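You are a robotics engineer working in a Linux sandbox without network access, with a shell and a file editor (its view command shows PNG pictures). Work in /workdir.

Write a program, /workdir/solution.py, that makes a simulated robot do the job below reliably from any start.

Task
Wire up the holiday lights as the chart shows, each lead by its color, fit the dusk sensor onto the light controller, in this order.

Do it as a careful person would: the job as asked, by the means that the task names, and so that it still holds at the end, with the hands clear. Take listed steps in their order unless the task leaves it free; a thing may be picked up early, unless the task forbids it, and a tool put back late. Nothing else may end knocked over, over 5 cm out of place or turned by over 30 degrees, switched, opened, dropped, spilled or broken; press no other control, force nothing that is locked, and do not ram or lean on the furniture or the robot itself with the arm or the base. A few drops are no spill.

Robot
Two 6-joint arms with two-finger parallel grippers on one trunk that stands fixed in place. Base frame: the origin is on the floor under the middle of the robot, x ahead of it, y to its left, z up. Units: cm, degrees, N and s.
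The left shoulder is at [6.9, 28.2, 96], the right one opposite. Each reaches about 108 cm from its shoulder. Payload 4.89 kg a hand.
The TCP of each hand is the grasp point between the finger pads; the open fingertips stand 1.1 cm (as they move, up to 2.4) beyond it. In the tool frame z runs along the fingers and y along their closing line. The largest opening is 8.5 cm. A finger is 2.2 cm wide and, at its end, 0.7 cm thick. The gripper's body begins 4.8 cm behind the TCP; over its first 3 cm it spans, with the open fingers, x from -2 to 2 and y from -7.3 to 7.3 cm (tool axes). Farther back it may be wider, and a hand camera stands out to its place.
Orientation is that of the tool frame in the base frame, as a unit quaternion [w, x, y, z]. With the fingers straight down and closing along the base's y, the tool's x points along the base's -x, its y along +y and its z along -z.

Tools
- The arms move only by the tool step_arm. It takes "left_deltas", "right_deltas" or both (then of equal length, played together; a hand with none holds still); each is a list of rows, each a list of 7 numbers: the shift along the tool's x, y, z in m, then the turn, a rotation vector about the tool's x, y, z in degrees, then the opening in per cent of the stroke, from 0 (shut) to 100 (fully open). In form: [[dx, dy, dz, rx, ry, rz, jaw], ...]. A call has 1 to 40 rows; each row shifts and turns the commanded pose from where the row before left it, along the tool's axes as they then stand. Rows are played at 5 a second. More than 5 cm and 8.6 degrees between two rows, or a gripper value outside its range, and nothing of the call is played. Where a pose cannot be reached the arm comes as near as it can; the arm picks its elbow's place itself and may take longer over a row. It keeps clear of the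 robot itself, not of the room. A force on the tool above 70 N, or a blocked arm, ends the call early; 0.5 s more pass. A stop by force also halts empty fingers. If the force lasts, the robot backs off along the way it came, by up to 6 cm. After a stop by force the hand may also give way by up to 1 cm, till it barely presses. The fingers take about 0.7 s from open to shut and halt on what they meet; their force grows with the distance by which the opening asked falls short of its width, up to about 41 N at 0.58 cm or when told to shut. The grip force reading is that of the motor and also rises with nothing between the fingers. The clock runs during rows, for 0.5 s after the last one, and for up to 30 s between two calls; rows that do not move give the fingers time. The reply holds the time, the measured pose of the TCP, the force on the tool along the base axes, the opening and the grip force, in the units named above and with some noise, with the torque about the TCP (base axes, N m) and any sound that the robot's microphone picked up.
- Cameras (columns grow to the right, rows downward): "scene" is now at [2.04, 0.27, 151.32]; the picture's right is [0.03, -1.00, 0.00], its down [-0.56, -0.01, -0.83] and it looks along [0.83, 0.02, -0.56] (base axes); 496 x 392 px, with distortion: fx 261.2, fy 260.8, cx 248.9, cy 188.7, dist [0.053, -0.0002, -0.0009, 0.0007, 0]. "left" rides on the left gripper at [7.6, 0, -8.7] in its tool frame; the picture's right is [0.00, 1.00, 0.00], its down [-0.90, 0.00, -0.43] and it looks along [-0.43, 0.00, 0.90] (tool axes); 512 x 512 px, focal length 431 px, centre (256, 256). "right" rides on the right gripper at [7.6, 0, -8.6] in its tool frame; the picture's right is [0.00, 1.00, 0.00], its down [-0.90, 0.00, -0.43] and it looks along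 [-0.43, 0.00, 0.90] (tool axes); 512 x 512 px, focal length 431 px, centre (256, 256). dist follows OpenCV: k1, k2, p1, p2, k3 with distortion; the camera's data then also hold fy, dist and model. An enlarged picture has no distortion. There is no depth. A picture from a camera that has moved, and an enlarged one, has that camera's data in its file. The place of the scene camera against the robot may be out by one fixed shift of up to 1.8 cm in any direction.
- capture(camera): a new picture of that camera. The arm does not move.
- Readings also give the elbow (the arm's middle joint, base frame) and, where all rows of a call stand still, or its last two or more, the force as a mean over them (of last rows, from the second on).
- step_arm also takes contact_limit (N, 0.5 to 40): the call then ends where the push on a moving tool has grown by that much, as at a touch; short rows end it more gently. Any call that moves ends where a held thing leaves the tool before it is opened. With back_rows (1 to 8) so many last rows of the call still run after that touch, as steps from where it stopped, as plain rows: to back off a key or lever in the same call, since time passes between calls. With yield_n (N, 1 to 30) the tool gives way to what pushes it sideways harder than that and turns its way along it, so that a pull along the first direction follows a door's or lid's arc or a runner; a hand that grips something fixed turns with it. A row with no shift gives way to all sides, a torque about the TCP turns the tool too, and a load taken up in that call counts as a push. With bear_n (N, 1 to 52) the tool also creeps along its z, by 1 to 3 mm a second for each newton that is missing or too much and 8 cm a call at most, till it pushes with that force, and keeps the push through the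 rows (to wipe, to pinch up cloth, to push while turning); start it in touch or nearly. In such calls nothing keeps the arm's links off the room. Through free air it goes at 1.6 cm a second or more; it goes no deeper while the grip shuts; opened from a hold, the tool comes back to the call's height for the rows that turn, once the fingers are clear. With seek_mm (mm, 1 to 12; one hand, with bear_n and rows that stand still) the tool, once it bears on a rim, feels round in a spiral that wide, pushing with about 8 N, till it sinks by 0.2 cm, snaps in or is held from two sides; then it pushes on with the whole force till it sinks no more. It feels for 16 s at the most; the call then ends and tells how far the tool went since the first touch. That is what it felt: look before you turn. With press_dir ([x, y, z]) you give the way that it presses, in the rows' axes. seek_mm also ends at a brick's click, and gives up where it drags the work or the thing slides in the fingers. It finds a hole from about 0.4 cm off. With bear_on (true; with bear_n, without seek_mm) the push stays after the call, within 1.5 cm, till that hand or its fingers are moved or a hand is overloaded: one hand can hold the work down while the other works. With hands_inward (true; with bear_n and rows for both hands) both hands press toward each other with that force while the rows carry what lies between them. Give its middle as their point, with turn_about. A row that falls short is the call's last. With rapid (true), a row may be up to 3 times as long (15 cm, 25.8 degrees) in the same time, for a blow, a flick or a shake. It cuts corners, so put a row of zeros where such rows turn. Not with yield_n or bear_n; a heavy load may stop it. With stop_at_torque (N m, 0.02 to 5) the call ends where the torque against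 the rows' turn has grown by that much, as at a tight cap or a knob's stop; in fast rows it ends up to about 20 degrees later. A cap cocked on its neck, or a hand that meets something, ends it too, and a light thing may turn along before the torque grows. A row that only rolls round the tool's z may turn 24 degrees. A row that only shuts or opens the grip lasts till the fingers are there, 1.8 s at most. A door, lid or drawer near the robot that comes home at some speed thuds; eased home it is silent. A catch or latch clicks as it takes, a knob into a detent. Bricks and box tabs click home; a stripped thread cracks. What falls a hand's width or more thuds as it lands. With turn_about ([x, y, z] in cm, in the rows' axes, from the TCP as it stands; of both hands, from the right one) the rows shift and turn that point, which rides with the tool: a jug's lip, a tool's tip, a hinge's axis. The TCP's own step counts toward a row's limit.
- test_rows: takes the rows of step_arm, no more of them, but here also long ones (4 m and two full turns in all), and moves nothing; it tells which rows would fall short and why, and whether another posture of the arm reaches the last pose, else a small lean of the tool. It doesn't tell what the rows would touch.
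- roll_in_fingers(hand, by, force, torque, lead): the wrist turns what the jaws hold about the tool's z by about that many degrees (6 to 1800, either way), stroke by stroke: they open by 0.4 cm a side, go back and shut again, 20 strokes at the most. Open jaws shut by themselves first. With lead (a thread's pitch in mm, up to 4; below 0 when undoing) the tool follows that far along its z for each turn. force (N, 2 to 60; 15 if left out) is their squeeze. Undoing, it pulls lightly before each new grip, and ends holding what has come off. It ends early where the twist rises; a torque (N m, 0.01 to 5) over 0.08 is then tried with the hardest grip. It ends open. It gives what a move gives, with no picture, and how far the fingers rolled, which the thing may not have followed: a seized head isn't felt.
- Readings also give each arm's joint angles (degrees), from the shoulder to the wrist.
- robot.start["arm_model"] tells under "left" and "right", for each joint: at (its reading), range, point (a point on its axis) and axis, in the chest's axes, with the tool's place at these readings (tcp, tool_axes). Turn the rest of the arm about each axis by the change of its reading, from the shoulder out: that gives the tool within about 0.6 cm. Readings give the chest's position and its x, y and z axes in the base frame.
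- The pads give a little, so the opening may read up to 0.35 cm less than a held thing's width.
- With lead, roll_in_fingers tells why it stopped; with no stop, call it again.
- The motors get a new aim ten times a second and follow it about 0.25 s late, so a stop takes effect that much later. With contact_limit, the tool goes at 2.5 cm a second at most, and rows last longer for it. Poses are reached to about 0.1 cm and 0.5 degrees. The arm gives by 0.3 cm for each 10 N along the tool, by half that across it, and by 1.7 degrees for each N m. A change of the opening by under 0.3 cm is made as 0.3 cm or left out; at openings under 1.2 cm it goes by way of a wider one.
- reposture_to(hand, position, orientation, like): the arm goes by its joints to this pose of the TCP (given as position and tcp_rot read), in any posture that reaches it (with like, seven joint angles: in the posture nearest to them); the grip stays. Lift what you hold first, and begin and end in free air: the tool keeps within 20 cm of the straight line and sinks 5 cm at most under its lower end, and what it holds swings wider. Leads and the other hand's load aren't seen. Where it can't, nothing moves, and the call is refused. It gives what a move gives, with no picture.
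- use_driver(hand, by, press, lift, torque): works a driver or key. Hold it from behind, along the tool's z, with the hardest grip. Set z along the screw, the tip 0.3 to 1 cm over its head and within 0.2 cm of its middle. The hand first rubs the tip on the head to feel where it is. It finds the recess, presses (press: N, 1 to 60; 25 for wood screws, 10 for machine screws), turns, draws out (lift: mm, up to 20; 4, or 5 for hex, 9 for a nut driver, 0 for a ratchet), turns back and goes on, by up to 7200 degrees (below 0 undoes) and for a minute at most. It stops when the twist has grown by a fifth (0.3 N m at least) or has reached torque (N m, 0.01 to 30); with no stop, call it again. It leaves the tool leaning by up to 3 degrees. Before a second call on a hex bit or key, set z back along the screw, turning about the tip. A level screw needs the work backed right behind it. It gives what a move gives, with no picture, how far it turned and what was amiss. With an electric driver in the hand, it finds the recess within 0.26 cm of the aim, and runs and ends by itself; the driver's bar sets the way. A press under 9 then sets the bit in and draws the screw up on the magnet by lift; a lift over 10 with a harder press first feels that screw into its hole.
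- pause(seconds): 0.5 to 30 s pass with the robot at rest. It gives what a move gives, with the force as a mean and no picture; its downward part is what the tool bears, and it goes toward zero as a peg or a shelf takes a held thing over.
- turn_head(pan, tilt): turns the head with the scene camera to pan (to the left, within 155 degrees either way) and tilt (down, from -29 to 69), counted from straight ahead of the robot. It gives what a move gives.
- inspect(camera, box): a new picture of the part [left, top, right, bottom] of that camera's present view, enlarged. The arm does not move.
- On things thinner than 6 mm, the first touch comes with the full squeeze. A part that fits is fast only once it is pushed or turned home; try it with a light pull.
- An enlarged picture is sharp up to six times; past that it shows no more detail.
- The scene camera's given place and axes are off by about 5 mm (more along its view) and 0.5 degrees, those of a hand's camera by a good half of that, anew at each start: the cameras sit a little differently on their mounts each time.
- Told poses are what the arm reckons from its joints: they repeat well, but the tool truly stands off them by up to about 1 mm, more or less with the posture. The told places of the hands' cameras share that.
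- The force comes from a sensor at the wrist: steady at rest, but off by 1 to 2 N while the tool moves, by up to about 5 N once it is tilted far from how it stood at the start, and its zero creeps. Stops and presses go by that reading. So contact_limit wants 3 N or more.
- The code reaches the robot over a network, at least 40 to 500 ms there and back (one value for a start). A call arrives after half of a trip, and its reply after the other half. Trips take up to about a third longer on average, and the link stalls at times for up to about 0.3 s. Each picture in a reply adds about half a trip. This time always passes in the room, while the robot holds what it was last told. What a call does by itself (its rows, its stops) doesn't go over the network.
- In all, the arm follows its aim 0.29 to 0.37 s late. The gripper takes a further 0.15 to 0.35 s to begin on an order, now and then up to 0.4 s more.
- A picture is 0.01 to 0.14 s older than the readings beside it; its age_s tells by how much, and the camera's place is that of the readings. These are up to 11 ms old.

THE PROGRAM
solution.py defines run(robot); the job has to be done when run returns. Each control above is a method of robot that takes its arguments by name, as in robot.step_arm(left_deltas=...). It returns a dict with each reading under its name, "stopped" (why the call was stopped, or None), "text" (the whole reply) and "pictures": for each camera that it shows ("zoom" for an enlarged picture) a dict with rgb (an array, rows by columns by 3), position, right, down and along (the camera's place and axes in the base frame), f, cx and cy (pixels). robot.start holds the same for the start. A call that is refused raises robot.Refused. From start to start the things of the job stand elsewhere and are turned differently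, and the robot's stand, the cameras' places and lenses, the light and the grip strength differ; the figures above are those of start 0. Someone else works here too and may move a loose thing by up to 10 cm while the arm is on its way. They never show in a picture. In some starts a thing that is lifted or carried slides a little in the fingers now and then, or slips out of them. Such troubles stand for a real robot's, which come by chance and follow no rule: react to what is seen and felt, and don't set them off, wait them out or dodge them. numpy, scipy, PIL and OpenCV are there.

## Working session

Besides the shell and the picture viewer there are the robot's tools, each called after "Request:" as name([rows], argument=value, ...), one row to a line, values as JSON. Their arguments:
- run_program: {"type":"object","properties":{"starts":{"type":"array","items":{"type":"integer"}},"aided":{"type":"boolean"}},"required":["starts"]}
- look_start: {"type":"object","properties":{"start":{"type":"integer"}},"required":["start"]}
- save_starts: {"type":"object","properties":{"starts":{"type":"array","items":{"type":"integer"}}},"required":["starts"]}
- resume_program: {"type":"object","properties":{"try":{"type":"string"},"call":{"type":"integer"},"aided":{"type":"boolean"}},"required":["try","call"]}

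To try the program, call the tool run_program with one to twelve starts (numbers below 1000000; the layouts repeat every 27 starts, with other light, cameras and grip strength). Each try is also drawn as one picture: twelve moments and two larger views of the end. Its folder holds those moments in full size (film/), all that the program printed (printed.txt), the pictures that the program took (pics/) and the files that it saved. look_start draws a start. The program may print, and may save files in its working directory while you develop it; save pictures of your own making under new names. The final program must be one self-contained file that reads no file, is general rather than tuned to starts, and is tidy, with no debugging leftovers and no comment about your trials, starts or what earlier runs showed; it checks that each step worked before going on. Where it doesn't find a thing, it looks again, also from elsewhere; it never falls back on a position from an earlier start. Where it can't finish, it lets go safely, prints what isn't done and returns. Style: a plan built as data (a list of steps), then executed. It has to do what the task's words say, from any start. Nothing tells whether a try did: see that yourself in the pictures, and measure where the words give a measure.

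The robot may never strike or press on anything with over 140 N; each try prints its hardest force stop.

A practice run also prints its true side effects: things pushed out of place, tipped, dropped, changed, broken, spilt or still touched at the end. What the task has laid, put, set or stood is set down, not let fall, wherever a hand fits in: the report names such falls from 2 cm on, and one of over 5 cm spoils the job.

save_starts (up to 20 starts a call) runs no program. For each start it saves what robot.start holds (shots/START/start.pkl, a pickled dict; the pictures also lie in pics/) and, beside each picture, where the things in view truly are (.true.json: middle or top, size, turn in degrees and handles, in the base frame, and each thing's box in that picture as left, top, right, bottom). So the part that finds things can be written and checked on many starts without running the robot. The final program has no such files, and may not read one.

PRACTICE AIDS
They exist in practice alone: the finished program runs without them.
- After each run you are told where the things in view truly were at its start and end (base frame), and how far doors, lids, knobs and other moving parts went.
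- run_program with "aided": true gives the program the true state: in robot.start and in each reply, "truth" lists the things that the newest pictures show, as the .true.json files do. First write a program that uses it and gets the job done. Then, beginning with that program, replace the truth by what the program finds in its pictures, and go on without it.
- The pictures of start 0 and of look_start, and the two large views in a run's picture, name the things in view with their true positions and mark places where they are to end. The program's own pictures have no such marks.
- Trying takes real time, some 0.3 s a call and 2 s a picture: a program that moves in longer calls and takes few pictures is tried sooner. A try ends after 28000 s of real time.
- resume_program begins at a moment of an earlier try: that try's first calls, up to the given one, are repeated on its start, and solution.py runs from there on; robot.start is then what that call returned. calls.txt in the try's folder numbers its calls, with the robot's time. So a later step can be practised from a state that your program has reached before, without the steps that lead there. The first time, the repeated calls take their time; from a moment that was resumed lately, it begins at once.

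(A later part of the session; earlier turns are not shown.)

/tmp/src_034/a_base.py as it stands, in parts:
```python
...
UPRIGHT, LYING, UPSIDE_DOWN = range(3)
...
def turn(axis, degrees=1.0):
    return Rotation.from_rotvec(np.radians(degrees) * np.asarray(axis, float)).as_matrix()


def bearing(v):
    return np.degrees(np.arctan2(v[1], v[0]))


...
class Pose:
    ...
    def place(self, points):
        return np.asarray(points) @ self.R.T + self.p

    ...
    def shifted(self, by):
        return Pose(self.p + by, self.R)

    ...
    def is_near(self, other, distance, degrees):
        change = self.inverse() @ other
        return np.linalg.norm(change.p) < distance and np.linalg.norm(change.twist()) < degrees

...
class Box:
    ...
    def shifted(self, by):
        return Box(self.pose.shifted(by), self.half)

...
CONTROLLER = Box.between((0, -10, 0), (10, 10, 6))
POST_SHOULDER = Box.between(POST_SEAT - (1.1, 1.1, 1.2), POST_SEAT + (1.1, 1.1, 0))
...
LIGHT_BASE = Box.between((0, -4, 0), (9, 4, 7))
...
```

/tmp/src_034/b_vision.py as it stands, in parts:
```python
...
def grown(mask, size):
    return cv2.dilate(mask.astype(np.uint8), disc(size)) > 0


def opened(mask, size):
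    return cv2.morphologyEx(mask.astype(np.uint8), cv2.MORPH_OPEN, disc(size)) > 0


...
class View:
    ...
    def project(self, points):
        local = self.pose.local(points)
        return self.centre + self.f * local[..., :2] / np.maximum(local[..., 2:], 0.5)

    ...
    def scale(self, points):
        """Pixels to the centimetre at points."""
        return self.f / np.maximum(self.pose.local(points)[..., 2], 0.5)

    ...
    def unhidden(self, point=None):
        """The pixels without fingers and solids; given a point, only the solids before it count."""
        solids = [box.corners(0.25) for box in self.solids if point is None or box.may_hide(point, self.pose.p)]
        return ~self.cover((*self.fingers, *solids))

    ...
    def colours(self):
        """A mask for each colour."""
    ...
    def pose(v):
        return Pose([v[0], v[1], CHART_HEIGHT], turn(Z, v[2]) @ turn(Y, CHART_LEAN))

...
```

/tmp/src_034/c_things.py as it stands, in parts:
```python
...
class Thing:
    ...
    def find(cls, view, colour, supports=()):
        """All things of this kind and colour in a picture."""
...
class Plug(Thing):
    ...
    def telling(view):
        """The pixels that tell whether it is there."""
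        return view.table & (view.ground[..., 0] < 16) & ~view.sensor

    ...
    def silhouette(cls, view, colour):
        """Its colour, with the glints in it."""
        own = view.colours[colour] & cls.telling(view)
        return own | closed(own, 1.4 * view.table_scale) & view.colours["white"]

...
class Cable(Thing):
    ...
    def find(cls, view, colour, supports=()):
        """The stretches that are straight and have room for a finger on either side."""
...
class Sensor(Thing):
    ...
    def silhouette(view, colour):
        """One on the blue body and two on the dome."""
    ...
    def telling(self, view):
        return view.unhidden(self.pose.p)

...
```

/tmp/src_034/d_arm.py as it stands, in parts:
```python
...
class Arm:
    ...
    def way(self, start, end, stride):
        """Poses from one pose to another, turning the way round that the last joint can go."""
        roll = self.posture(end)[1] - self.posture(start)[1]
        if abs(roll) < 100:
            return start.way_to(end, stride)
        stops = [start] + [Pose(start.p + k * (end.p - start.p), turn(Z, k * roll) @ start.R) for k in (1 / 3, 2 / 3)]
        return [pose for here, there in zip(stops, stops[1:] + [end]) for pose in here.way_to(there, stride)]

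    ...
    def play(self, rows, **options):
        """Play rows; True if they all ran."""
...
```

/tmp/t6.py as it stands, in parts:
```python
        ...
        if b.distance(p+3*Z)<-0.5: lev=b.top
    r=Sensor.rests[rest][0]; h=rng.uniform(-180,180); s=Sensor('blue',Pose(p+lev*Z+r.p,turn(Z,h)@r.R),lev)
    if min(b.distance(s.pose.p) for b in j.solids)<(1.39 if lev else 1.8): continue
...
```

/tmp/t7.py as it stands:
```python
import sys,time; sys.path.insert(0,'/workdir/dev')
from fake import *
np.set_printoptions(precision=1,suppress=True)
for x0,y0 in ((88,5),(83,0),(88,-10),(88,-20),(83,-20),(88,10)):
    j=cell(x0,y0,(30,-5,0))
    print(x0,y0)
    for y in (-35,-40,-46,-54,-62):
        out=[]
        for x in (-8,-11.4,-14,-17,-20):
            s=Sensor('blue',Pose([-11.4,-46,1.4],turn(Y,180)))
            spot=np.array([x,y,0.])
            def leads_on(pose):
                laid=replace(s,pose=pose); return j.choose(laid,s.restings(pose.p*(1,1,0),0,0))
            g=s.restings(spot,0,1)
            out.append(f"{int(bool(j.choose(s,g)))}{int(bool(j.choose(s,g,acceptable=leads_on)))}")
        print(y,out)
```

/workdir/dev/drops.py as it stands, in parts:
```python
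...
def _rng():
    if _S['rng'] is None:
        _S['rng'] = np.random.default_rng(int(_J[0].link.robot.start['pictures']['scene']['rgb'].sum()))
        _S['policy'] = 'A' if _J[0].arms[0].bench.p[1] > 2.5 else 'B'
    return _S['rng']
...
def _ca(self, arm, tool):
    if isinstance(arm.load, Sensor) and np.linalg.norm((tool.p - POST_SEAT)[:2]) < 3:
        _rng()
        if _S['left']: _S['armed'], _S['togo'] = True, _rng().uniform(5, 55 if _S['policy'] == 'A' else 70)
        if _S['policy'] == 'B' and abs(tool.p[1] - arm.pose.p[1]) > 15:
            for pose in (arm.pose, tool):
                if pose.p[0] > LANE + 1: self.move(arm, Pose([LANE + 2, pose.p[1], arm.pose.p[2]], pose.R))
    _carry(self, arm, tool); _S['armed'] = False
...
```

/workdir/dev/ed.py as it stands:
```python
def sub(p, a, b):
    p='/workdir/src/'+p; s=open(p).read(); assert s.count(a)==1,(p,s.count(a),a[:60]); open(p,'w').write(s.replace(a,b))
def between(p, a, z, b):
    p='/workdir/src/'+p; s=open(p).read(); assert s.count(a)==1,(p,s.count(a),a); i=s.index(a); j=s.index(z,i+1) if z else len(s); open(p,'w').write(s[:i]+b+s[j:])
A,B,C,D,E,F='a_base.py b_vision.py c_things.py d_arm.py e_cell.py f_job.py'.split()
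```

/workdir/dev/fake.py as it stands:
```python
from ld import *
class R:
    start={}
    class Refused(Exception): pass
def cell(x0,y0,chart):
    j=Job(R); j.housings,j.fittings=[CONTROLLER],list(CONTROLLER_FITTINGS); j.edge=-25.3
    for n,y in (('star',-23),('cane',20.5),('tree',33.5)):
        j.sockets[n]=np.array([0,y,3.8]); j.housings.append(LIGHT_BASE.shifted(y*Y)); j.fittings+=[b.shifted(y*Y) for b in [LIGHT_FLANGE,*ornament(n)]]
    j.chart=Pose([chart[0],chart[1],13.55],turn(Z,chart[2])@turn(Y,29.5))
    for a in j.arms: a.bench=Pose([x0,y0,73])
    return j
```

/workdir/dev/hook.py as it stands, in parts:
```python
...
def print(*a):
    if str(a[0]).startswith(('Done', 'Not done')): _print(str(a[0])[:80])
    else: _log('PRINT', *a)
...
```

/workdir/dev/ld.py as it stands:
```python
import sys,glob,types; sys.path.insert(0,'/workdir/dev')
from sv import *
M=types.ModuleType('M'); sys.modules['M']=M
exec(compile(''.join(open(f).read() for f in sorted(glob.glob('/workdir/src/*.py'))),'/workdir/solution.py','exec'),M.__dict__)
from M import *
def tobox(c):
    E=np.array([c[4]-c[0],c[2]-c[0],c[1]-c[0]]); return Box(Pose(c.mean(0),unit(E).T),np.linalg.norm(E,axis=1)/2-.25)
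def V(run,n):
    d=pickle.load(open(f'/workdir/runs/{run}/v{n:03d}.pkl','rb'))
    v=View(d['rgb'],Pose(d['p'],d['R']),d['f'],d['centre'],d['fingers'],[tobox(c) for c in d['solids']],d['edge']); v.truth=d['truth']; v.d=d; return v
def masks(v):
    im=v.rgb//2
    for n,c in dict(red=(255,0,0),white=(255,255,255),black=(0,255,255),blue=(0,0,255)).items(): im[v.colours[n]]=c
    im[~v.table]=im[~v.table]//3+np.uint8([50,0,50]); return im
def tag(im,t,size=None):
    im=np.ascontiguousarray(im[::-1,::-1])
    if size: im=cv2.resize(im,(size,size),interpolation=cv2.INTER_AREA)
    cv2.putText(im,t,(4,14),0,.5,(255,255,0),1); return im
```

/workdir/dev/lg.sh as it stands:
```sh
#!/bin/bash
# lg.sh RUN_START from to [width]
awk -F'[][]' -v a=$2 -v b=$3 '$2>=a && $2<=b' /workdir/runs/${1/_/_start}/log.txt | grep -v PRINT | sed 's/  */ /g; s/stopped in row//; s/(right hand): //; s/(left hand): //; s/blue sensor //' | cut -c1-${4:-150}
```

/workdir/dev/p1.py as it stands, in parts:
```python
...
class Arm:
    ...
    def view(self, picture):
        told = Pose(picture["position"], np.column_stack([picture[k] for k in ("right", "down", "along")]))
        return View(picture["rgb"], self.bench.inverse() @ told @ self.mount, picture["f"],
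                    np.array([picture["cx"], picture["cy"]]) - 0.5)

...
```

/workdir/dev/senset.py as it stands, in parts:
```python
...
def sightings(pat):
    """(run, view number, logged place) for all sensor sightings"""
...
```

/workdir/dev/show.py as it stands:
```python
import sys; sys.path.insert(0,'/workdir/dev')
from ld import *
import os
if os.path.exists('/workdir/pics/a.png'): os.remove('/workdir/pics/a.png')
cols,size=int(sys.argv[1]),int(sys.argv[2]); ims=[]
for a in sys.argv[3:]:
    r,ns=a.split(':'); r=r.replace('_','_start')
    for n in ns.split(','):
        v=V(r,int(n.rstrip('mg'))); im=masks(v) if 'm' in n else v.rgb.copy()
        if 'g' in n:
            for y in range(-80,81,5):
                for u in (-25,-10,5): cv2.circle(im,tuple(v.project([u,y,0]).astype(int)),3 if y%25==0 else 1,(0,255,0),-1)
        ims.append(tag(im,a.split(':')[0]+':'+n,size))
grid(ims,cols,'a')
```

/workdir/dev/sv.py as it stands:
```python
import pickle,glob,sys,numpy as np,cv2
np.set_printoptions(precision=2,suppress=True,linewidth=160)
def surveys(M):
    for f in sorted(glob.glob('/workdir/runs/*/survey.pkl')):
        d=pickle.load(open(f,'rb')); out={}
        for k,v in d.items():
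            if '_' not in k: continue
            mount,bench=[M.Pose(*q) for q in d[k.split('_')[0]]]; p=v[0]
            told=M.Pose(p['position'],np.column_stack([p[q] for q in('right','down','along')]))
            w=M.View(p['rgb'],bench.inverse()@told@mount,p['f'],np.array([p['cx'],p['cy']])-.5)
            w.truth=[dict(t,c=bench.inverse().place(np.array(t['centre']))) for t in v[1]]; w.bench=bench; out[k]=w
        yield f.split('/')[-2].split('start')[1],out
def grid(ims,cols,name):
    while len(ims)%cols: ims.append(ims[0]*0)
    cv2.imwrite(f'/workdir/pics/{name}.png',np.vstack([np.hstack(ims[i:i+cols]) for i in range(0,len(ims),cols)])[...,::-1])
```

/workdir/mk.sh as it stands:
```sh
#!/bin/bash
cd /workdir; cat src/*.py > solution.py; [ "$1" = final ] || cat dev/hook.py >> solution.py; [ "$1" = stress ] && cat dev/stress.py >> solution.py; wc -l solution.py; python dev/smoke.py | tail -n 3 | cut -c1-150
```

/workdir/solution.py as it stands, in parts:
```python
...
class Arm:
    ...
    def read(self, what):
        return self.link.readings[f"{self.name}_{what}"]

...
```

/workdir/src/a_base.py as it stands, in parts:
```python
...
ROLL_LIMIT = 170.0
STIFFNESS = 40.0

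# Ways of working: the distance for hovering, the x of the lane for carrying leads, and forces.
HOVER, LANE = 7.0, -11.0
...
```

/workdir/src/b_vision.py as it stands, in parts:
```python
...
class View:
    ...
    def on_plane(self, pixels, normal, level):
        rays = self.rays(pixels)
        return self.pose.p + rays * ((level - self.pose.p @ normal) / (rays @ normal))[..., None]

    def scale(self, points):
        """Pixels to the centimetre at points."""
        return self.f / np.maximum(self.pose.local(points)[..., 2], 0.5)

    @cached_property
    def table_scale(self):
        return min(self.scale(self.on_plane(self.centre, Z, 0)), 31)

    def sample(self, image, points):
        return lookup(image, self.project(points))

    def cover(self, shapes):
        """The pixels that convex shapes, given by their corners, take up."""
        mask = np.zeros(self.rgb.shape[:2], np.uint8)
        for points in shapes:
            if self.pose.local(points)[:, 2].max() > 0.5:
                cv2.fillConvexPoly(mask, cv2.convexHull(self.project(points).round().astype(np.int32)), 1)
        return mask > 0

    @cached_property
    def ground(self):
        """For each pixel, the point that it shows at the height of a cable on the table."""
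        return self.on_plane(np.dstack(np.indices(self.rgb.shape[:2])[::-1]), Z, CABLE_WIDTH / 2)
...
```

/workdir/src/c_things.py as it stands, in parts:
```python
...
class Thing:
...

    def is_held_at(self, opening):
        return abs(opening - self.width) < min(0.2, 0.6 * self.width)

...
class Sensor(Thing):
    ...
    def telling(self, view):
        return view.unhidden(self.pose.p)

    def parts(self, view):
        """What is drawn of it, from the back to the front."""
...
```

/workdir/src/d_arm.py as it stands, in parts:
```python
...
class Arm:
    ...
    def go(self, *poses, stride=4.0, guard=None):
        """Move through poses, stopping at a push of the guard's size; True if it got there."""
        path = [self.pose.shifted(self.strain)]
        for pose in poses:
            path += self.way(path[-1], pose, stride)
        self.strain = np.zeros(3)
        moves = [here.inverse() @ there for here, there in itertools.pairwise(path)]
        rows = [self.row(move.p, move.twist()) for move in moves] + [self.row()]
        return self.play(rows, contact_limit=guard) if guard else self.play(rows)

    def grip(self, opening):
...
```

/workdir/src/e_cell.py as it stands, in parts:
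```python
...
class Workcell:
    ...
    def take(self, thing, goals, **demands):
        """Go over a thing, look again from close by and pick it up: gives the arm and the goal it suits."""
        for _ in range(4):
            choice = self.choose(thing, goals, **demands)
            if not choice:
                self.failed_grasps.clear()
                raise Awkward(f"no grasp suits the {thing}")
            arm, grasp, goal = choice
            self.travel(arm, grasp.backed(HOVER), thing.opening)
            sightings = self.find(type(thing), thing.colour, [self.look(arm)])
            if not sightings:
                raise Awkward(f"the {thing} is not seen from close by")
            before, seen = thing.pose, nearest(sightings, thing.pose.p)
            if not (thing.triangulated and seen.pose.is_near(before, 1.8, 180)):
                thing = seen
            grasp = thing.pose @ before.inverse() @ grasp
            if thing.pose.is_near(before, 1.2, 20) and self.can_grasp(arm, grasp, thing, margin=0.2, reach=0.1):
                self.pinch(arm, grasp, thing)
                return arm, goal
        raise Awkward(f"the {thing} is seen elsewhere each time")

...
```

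View /workdir/pics/a.png

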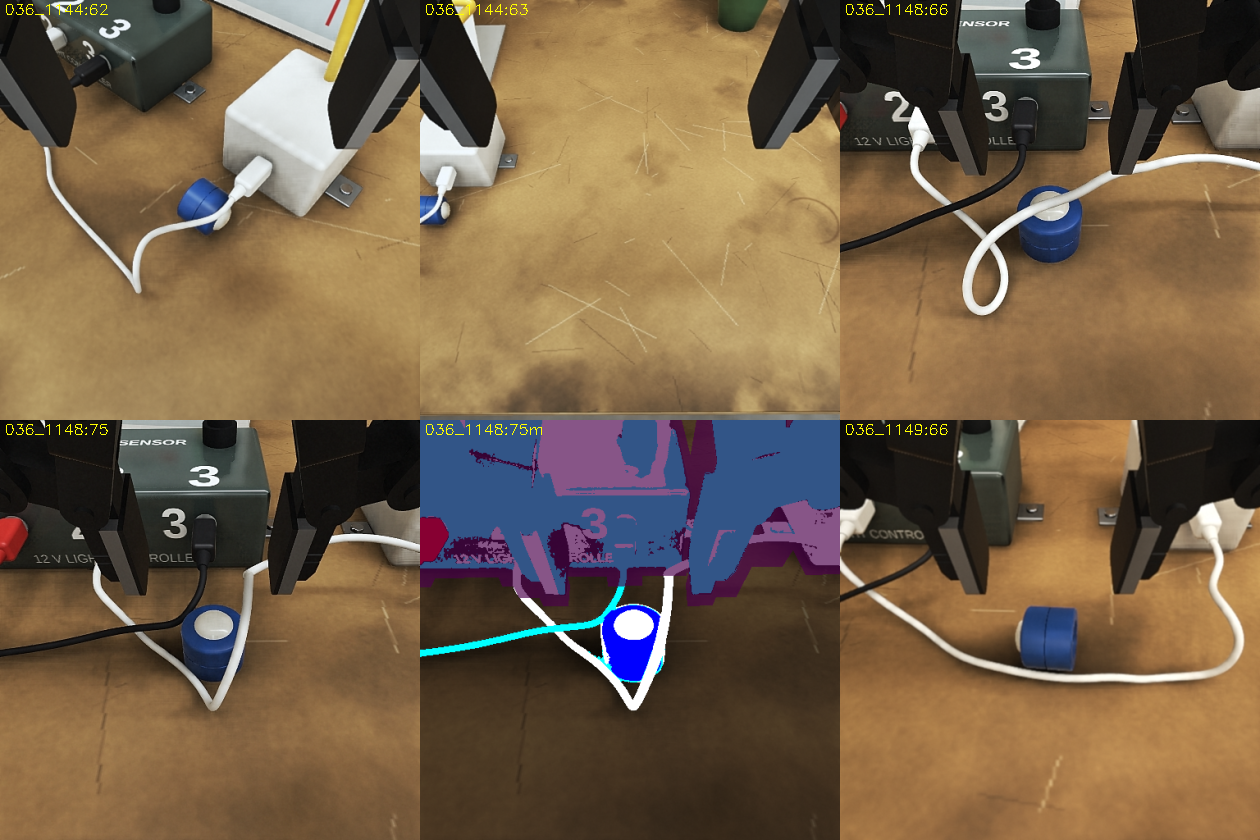

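```bash
cd /workdir; dev/lg.sh 036_1151 1214 1330 | grep -v ' \. ' | head -40; python dev/show.py 3 400 036_1151:95,96,97,100,101,102
```

```text
[1214] SETBACK INJECT A [ 3. -16. 16.]
[1217] SETBACK the slipped out of the fingers
[1217] let_go
[1219] STEP fit the dusk sensor cpu51
[1226] look 94 right
[1228] look 95 right
[1231] look 96 right
[1231] found [ -1.7 -15.16 1.7 ] hd8 up0 mis0.42
[1234] look 97 right
[1234] found [ -0.78 -15.12 1.4 ] hd180 up-1 mis0.02
[1238] look 98 right
[1238] take [ -0.78 -15.12 1.4 ] hd180 up-1 mis0.02
[1247] look 99 right
[1247] found [ -0.86 -15.36 1.4 ] hd180 up-1 mis0.04
[1259] took right hold [ 0.05 -0. 1.59] goal [-11.4 -46. 1.4] 150
[1270] SETBACK the right arm was stopped on its way
[1270] let_go
[1288] STEP fit the dusk sensor cpu56
[1295] look 100 right
[1297] look 101 right
[1301] look 102 right
[1301] found [ -0.81 -15.14 1.4 ] hd180 up-1 mis0.02
[1304] look 103 right
[1304] take [ -0.81 -15.14 1.4 ] hd180 up-1 mis0.02
[1313] look 104 right
[1313] found [ -0.91 -15.38 1.4 ] hd180 up-1 mis0.03
[1325] took right hold [-0.02 -0. 1.44] goal [-11.4 -46. 1.4] 150
```

View /workdir/pics/a.png

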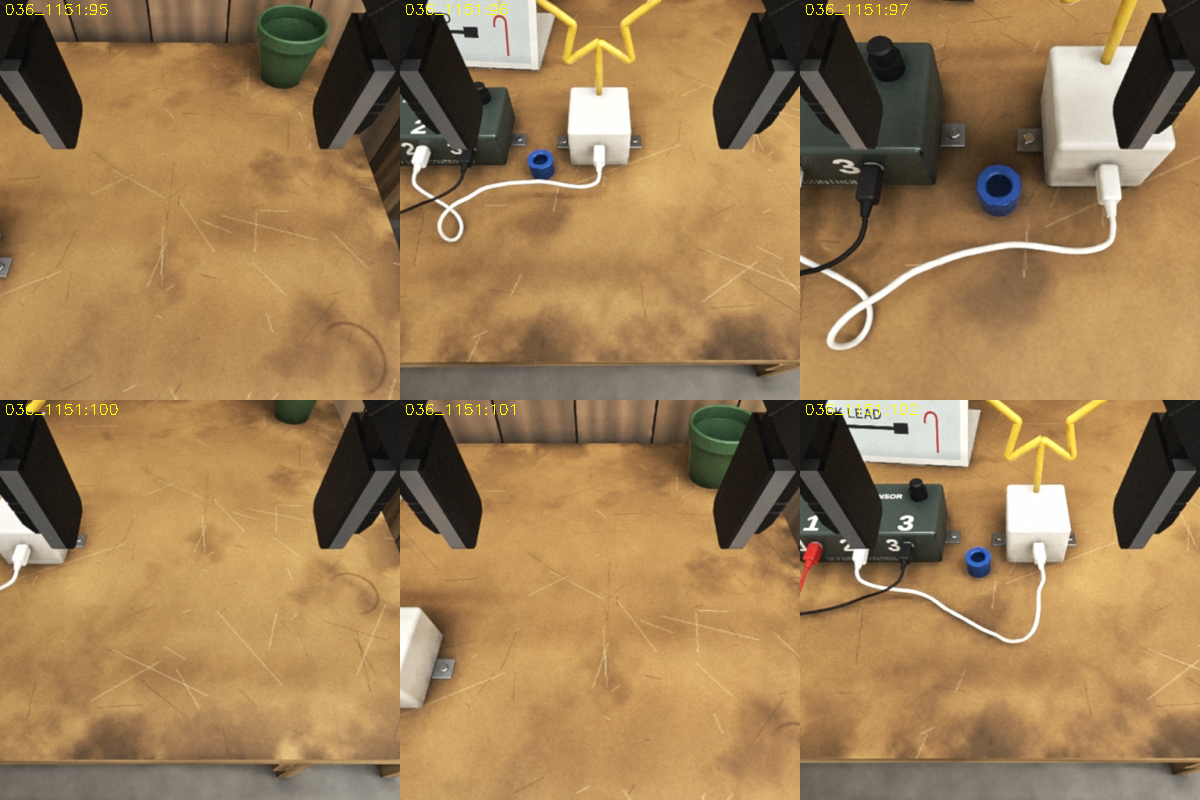

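```bash
cd /workdir; dev/lg.sh 036_1148 820 900 | grep -v ' \. ' | head -40; cat dev/senset.py; cat > /tmp/t9.py <<'E'
import sys; sys.path.insert(0,'/workdir/dev')
from ld import *
np.set_printoptions(precision=2,suppress=True)
Sensor.worst_misfit=9
ims=[]
for r,n in (('1148',75),('1148',66),('1144',62),('1144',61),('1143',88),('1151',141)):
    v=V('036_start'+r,n)
    for t in Sensor.find(v,'blue'): print(r,n,t.pose.p,t.pose.R[:,2],t.misfit)
    m=Sensor.silhouette(v,'blue'); c=v.project(t.pose.p).astype(int); s=int(v.scale(t.pose.p)*4)
    w=np.s_[max(c[1]-s,0):c[1]+s,max(c[0]-s,0):c[0]+s]
    a=cv2.resize(v.rgb[w],(200,200)); b=cv2.resize((np.dstack([m*120,m*120,m*100+50*~(t.telling(v)|v.colours['wood'])])).astype(np.uint8)[w],(200,200))
    ims.append(np.vstack([a[::-1,::-1],b[::-1,::-1]]))
cv2.imwrite('/workdir/pics/a.png',np.hstack(ims)[...,::-1])
E
python /tmp/t9.py
```

```text
[820] SETBACK the right arm was stopped on its way
[820] let_go
[837] STEP fit the dusk sensor cpu24
[841] look 71 right
[844] look 72 right
[844] found [-7.63 -6.62 1.4 ] hd0 up1 mis0.49
[846] look 73 right
[849] look 74 right
[849] found [-7.69 -6.34 1.4 ] hd0 up1 mis0.44
[849] take [-7.69 -6.34 1.4 ] hd0 up1 mis0.44
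[855] look 75 right
[855] SETBACK the is not seen from close by
[855] let_go
[855] STEP fit the dusk sensor cpu25
[860] look 76 right
[863] look 77 right
[866] look 78 right
[871] look 79 right
[875] look 80 right
[885] look 81 left
[892] look 82 right
[897] look 83 left
from ld import *
import re,os
def sightings(pat):
    """(run, view number, logged place) for all sensor sightings"""
    for d in sorted(glob.glob('/workdir/runs/'+pat)):
        r=d.split('/')[-1]; lk=None; seen=set()
        if not os.path.exists(d+'/log.txt'): continue
        for l in open(d+'/log.txt'):
            if '  look ' in l: lk=int(l.split()[2])
            elif 'found blue sensor' in l and lk not in seen:
                seen.add(lk)
                m=re.search(r'sensor \[(.*?)\] hd(\S+) up(\S+) mis(\S+)',l)
                yield r,lk,np.array(m[1].split(),float),float(m[2]),float(m[3]),float(m[4])
def crop(v,c,im,half=3.0,size=160):
    px=v.project(c); s=v.scale(c); k=size/(2*half*s)
    A=np.array([[k,0,size/2-k*px[0]],[0,k,size/2-k*px[1]]]); return cv2.warpAffine(im,A,(size,size))
1148 75 [-7.65 -6.44  1.4 ] [0. 0. 1.] 0.5415805827711602
1148 66 [-7.32 -7.41  1.4 ] [0. 0. 1.] 0.1857505502058948
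1144 62 [ -4.54 -21.14   1.7 ] [0.87 0.5  0.  ] 0.3214402398289525
1144 61 [ -4.63 -21.59   1.7 ] [-0.39 -0.92  0.  ] 0.2593113575102235
1143 88 [ -9.96 -39.93   1.7 ] [1.   0.03 0.  ] 0.01139772555966597
1151 141 [-14.57 -53.9    1.7 ] [-0.46 -0.89  0.  ] 0.13473510089494775
```

View /workdir/pics/a.png

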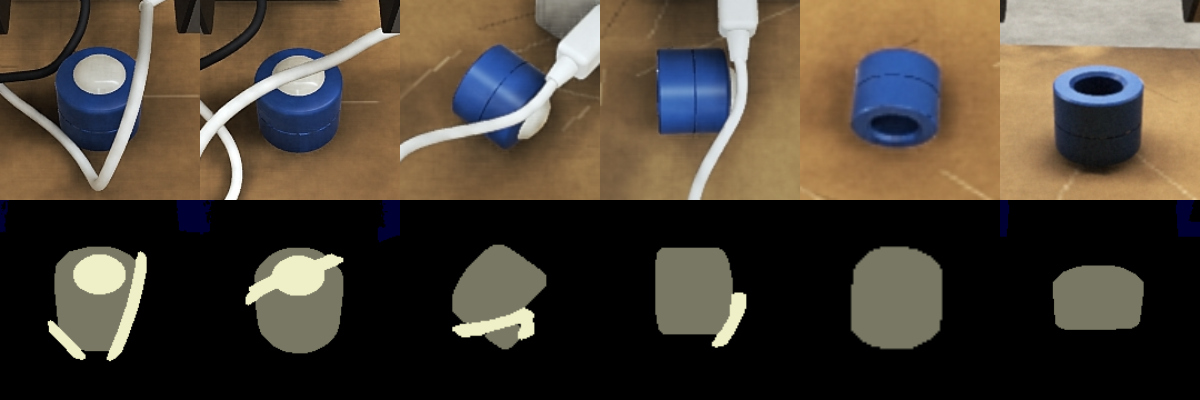

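```bash
cd /workdir/dev; cat > /tmp/e1.py <<'E'
from ed import *
sub(A,'''STIFFNESS = 40.0
''','''STIFFNESS = 40.0
TILT_DRIFT = 5.0  # how much the force reading may change for each radian that the tool tilts
''')
sub(D,'''        return self.play(rows, contact_limit=guard) if guard else self.play(rows)
''','''        if not guard:
            return self.play(rows)
        tilt = max(np.linalg.norm(pose.R[2] - path[0].R[2]) for pose in path)
        return self.play(rows, contact_limit=float(guard + TILT_DRIFT * tilt))
''')
sub(C,'''    def is_held_at(self, opening):
''','''    def outweighs(self, seen):
        """Whether this sighting is better than a newer one of the same place."""
        contrary = not seen.pose.is_near(self.pose, 1.8, 20) and seen.misfit > 2 * max(self.misfit, 0.03)
        return seen.pose.is_near(self.pose, 1.8, 181) and (self.triangulated or contrary)

    def is_held_at(self, opening):
''')
sub(E,'''            if not (thing.triangulated and seen.pose.is_near(before, 1.8, 180)):
''','''            if not thing.outweighs(seen):
''')
sub(C,'''        return view.unhidden(self.pose.p)

''','''        return view.unhidden(self.pose.p) & ~view.white_cables

    def restings(self, spot, heading, rest=0):
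        """On its side it can lie rolled any way."""
        poses = super().restings(spot, heading, rest)
        return [pose @ Pose(R=turn(Z, roll)) for roll in range(0, 360, 45 if rest == LYING else 360) for pose in poses]

''')
sub(B,'''    @cached_property
    def top(self):
''','''    @cached_property
    def white_cables(self):
        """The white pixels that are too thin and too long for the sensor's dome."""
        white = self.colours["white"] & self.table
        _, labels, stats, _ = cv2.connectedComponentsWithStats(opened(white, 3).astype(np.uint8))
        long = stats[:, [cv2.CC_STAT_WIDTH, cv2.CC_STAT_HEIGHT]].max(1) > 6 * self.table_scale
        return grown((labels > 0) & long[labels], 3) & ~opened(white, self.table_scale)

    @cached_property
    def top(self):
''')
E
PYTHONPATH=. python /tmp/e1.py; cd ..; python /tmp/t9.py; time python /tmp/t7.py | head -12
cat > /tmp/t10.py <<'E'
import sys; sys.path.insert(0,'/workdir/dev')
from senset import *
np.set_printoptions(precision=2,suppress=True)
n=0
for r,lk,p,hd,up,mis in sightings(sys.argv[1]):
    v=V(r,lk)
    if not (v.white_cables&v.sensor).any(): continue
    n+=1
    sup=[CONTROLLER,POST_SHOULDER,LIGHT_BASE.shifted(-23*Y)]
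    f=Sensor.find(v,'blue',sup)
    if not f: print(r,lk,p,mis,'LOST'); continue
    t=f[0]
    if np.linalg.norm(t.pose.p-p)>.15 or abs(t.misfit-mis)>.04: print(r[-4:],lk,p,hd,up,mis,'->',t.pose.p,round(bearing(t.pose.R[:,2])),round(t.pose.R[2,2]),round(t.misfit,2))
print(n)
E
timeout 500 python /tmp/t10.py '036*'
```

```text
1148 75 [-7.55 -6.44  1.4 ] [0. 0. 1.] 0.10817478816545129
1148 66 [-7.33 -7.43  1.4 ] [0. 0. 1.] 0.07245160788609742
1144 62 [ -4.34 -21.28   1.7 ] [ 0.02 -1.    0.  ] 0.22261339099049055
1144 61 [ -4.3  -21.34   1.4 ] [ 0.  0. -1.] 0.07470324593731135
1143 88 [ -9.96 -39.93   1.7 ] [1.   0.03 0.  ] 0.01139772555966597
1151 141 [-14.57 -53.9    1.7 ] [-0.46 -0.89  0.  ] 0.13474017743369793
88 5
-35 ['11', '11', '11', '11', '11']
-40 ['11', '11', '11', '11', '11']
-46 ['11', '11', '11', '11', '11']
-54 ['11', '11', '11', '11', '11']
-62 ['11', '11', '11', '11', '11']
83 0
-35 ['11', '11', '11', '11', '11']
-40 ['11', '11', '11', '11', '11']
-46 ['11', '11', '11', '11', '11']
-54 ['11', '11', '11', '11', '11']
-62 ['11', '11', '11', '11', '11']
1138 61 [ -5.6 -17.3   1.4] 0.0 1.0 0.27 -> [ -5.52 -17.2    1.4 ] 0 1 0.05
1141 79 [-10.78 -16.18   1.4 ] 0.0 1.0 0.41 -> [-10.67 -16.15   1.4 ] 0 1 0.05
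1141 80 [-10.9  -16.19   1.4 ] 0.0 1.0 0.33 -> [-10.62 -16.17   1.4 ] 0 1 0.04
1144 61 [ -4.63 -21.59   1.7 ] -113.0 0.0 0.26 -> [ -4.3  -21.34   1.4 ] 0 -1 0.07
1144 62 [ -4.54 -21.14   1.7 ] 30.0 0.0 0.32 -> [ -4.34 -21.28   1.7 ] -89 0 0.22
1144 64 [ -4.31 -21.34   1.7 ] -90.0 0.0 0.31 -> [ -4.03 -21.37   1.4 ] 0 -1 0.14
1144 65 [ -4.64 -21.6    1.7 ] -113.0 0.0 0.25 -> [ -4.34 -21.37   1.4 ] 0 -1 0.08
1144 66 [ -4.53 -21.13   1.7 ] 28.0 0.0 0.32 -> [ -4.32 -21.26   1.7 ] -89 0 0.22
1144 68 [ -4.34 -21.31   1.7 ] -89.0 0.0 0.3 -> [ -4.2  -21.25   1.7 ] -89 0 0.12
1144 69 [ -4.59 -21.52   1.7 ] -99.0 0.0 0.27 -> [ -4.43 -21.44   1.7 ] 6 0 0.08
1144 70 [ -4.55 -21.13   1.7 ] 27.0 0.0 0.31 -> [ -4.35 -21.26   1.7 ] -89 0 0.22
1144 72 [ -4.37 -21.31   1.7 ] -91.0 0.0 0.28 -> [ -4.29 -21.29   1.7 ] -94 0 0.13
1144 73 [ -4.59 -21.52   1.7 ] -100.0 0.0 0.27 -> [ -4.31 -21.35   1.4 ] 0 -1 0.08
1144 74 [ -4.55 -21.11   1.7 ] 29.0 0.0 0.32 -> [ -4.35 -21.24   1.7 ] -89 0 0.22
1144 76 [ -4.36 -21.31   1.7 ] -91.0 0.0 0.28 -> [ -4.23 -21.24   1.7 ] -91 0 0.12
1144 77 [ -4.57 -21.54   1.7 ] -97.0 0.0 0.25 -> [ -4.38 -21.29   1.7 ] -89 0 0.07
1144 78 [ -4.54 -21.14   1.7 ] 29.0 0.0 0.32 -> [ -4.33 -21.27   1.7 ] -88 0 0.22
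1148 63 [-7.37 -7.43  1.4 ] 0.0 1.0 0.23 -> [-7.35 -7.4   1.4 ] 0 1 0.11
1148 64 [-7.36 -7.44  1.4 ] 0.0 1.0 0.37 -> [-7.29 -7.41  1.4 ] 0 1 0.09
1148 65 [-7.35 -7.46  1.4 ] 0.0 1.0 0.22 -> [-7.34 -7.45  1.4 ] 0 1 0.07
1148 66 [-7.32 -7.41  1.4 ] 0.0 1.0 0.19 -> [-7.33 -7.43  1.4 ] 0 1 0.07
1148 67 [-7.24 -6.68  1.4 ] 0.0 1.0 0.23 -> [-7.24 -6.69  1.4 ] 0 1 0.09
1148 68 [-7.24 -6.69  1.4 ] 0.0 1.0 0.34 -> [-7.2  -6.66  1.4 ] 0 1 0.16
1148 69 [-7.26 -6.75  1.4 ] 0.0 1.0 0.21 -> [-7.26 -6.75  1.4 ] 0 1 0.08
1148 70 [-7.23 -6.7   1.4 ] 0.0 1.0 0.22 -> [-7.24 -6.72  1.4 ] 0 1 0.07
1148 72 [-7.63 -6.62  1.4 ] 0.0 1.0 0.49 -> [-7.57 -6.4   1.4 ] 0 1 0.23
1148 74 [-7.69 -6.34  1.4 ] 0.0 1.0 0.44 -> [-7.57 -6.47  1.4 ] 0 1 0.1
1148 86 [-7.65 -6.39  1.4 ] 0.0 1.0 0.31 -> [-7.6  -6.46  1.4 ] 0 1 0.04
1148 88 [-7.67 -6.34  1.4 ] 0.0 1.0 0.44 -> [-7.56 -6.46  1.4 ] 0 1 0.1
1148 100 [-7.64 -6.4   1.4 ] 0.0 1.0 0.3 -> [-7.59 -6.47  1.4 ] 0 1 0.04
1148 102 [-7.7  -6.36  1.4 ] 0.0 1.0 0.44 -> [-7.58 -6.48  1.4 ] 0 1 0.1
1148 114 [-7.62 -6.38  1.4 ] 0.0 1.0 0.29 -> [-7.57 -6.45  1.4 ] 0 1 0.04
1148 116 [-7.7  -6.35  1.4 ] 0.0 1.0 0.45 -> [-7.58 -6.47  1.4 ] 0 1 0.11
1148 128 [-7.62 -6.4   1.4 ] 0.0 1.0 0.28 -> [-7.57 -6.47  1.4 ] 0 1 0.04
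1148 130 [-7.7  -6.35  1.4 ] 0.0 1.0 0.42 -> [-7.59 -6.47  1.4 ] 0 1 0.1
1148 133 [-7.63 -6.64  1.4 ] 0.0 1.0 0.49 -> [-7.57 -6.4   1.4 ] 0 1 0.22
1148 135 [-7.67 -6.34  1.4 ] 0.0 1.0 0.43 -> [-7.57 -6.46  1.4 ] 0 1 0.1
1148 137 [-7.6  -6.45  1.4 ] 0.0 1.0 0.49 -> [-7.57 -6.36  1.4 ] 0 1 0.13
1148 139 [-7.71 -6.36  1.4 ] 0.0 1.0 0.44 -> [-7.6  -6.48  1.4 ] 0 1 0.1
1148 142 [-7.6  -6.64  1.4 ] 0.0 1.0 0.5 -> [-7.55 -6.39  1.4 ] 0 1 0.22
1148 144 [-7.71 -6.34  1.4 ] 0.0 1.0 0.44 -> [-7.6  -6.47  1.4 ] 0 1 0.1
1148 158 [-7.68 -6.34  1.4 ] 0.0 1.0 0.42 -> [-7.57 -6.46  1.4 ] 0 1 0.1
1148 172 [-7.69 -6.34  1.4 ] 0.0 1.0 0.44 -> [-7.58 -6.46  1.4 ] 0 1 0.1
1148 186 [-7.7  -6.36  1.4 ] 0.0 1.0 0.44 -> [-7.6  -6.48  1.4 ] 0 1 0.1
1148 189 [-7.64 -6.64  1.4 ] 0.0 1.0 0.47 -> [-7.56 -6.41  1.4 ] 0 1 0.21
1148 191 [-7.69 -6.34  1.4 ] 0.0 1.0 0.43 -> [-7.59 -6.46  1.4 ] 0 1 0.1
1148 194 [-7.66 -6.64  1.4 ] 0.0 1.0 0.47 -> [-7.58 -6.41  1.4 ] 0 1 0.21
1148 196 [-7.69 -6.33  1.4 ] 0.0 1.0 0.44 -> [-7.58 -6.45  1.4 ] 0 1 0.1
1148 208 [-7.65 -6.4   1.4 ] 0.0 1.0 0.3 -> [-7.6  -6.47  1.4 ] 0 1 0.04
1148 210 [-7.71 -6.32  1.4 ] 0.0 1.0 0.43 -> [-7.59 -6.44  1.4 ] 0 1 0.1
1148 213 [-7.63 -6.63  1.4 ] 0.0 1.0 0.49 -> [-7.55 -6.41  1.4 ] 0 1 0.21
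1148 215 [-7.68 -6.33  1.4 ] 0.0 1.0 0.43 -> [-7.58 -6.45  1.4 ] 0 1 0.09
1148 229 [-7.68 -6.35  1.4 ] 0.0 1.0 0.43 -> [-7.61 -6.45  1.4 ] 0 1 0.18
1149 63 [-10.28 -13.06   1.7 ] 179.0 0.0 0.37 -> [ -9.92 -13.24   1.7 ] 85 0 0.06
1149 64 [-10.37 -13.3    1.7 ] 2.0 0.0 0.33 -> [ -9.96 -13.31   1.7 ] 84 0 0.02
1149 66 [-10.3  -13.13   1.7 ] -0.0 0.0 0.23 -> [ -9.99 -13.32   1.7 ] 86 0 0.03
1149 67 [-10.19 -13.05   1.4 ] 180.0 -1.0 0.45 -> [ -9.84 -13.11   1.7 ] 0 0 0.03
1149 68 [-10.27 -12.96   1.7 ] -179.0 0.0 0.39 -> [ -9.81 -13.11   1.7 ] 88 0 0.04
1149 69 [-10.34 -13.22   1.7 ] 6.0 0.0 0.28 -> [ -9.88 -13.24   1.7 ] 88 0 0.01
1149 71 [-10.15 -13.18   1.7 ] 85.0 0.0 0.32 -> [ -9.81 -13.15   1.7 ] 88 0 0.05
1149 72 [-10.01 -13.24   1.7 ] 85.0 0.0 0.24 -> [ -9.85 -13.26   1.7 ] 88 0 0.04
1151 96 [ -1.7  -15.16   1.7 ] 8.0 0.0 0.42 -> [ -0.69 -15.05   1.4 ] 0 -1 0.02
64
real	0m9.347s
user	0m9.182s
sys	0m0.038s
```

```bash
cd /workdir; timeout 500 python /tmp/t10.py '03[2-5]*'; python - <<'E'
s=open('/workdir/dev/drops.py').read()
s=s.replace("'A' if _J[0].arms[0].bench.p[1] > 2.5 else 'B'","'A'").replace("left=6","left=4").replace("uniform(5, 55","uniform(5, 45")
open('/workdir/dev/drops.py','w').write(s)
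E
sed -i 's/h=rng.uniform(-180,180);/h=rng.uniform(-180,180)*(rest==1);/' /tmp/t6.py; timeout 400 python /tmp/t6.py 1; ./mk.sh; cat dev/drops.py >> solution.py
```

```text
0
False 83 -10 1 [ 11.9 -20.2   1.7] 112 [] 0.2
False 83 10 1 [ 15.1 -13.9   1.7] 105 [] 0.1
False 83 -20 1 [ -1.7 -17.9   1.7] -124 [] 0.3
59 62
1689 solution.py
undefined set() unused set()
Not done: calibrate the left hand; calibrate the right hand; survey the bench; m
```

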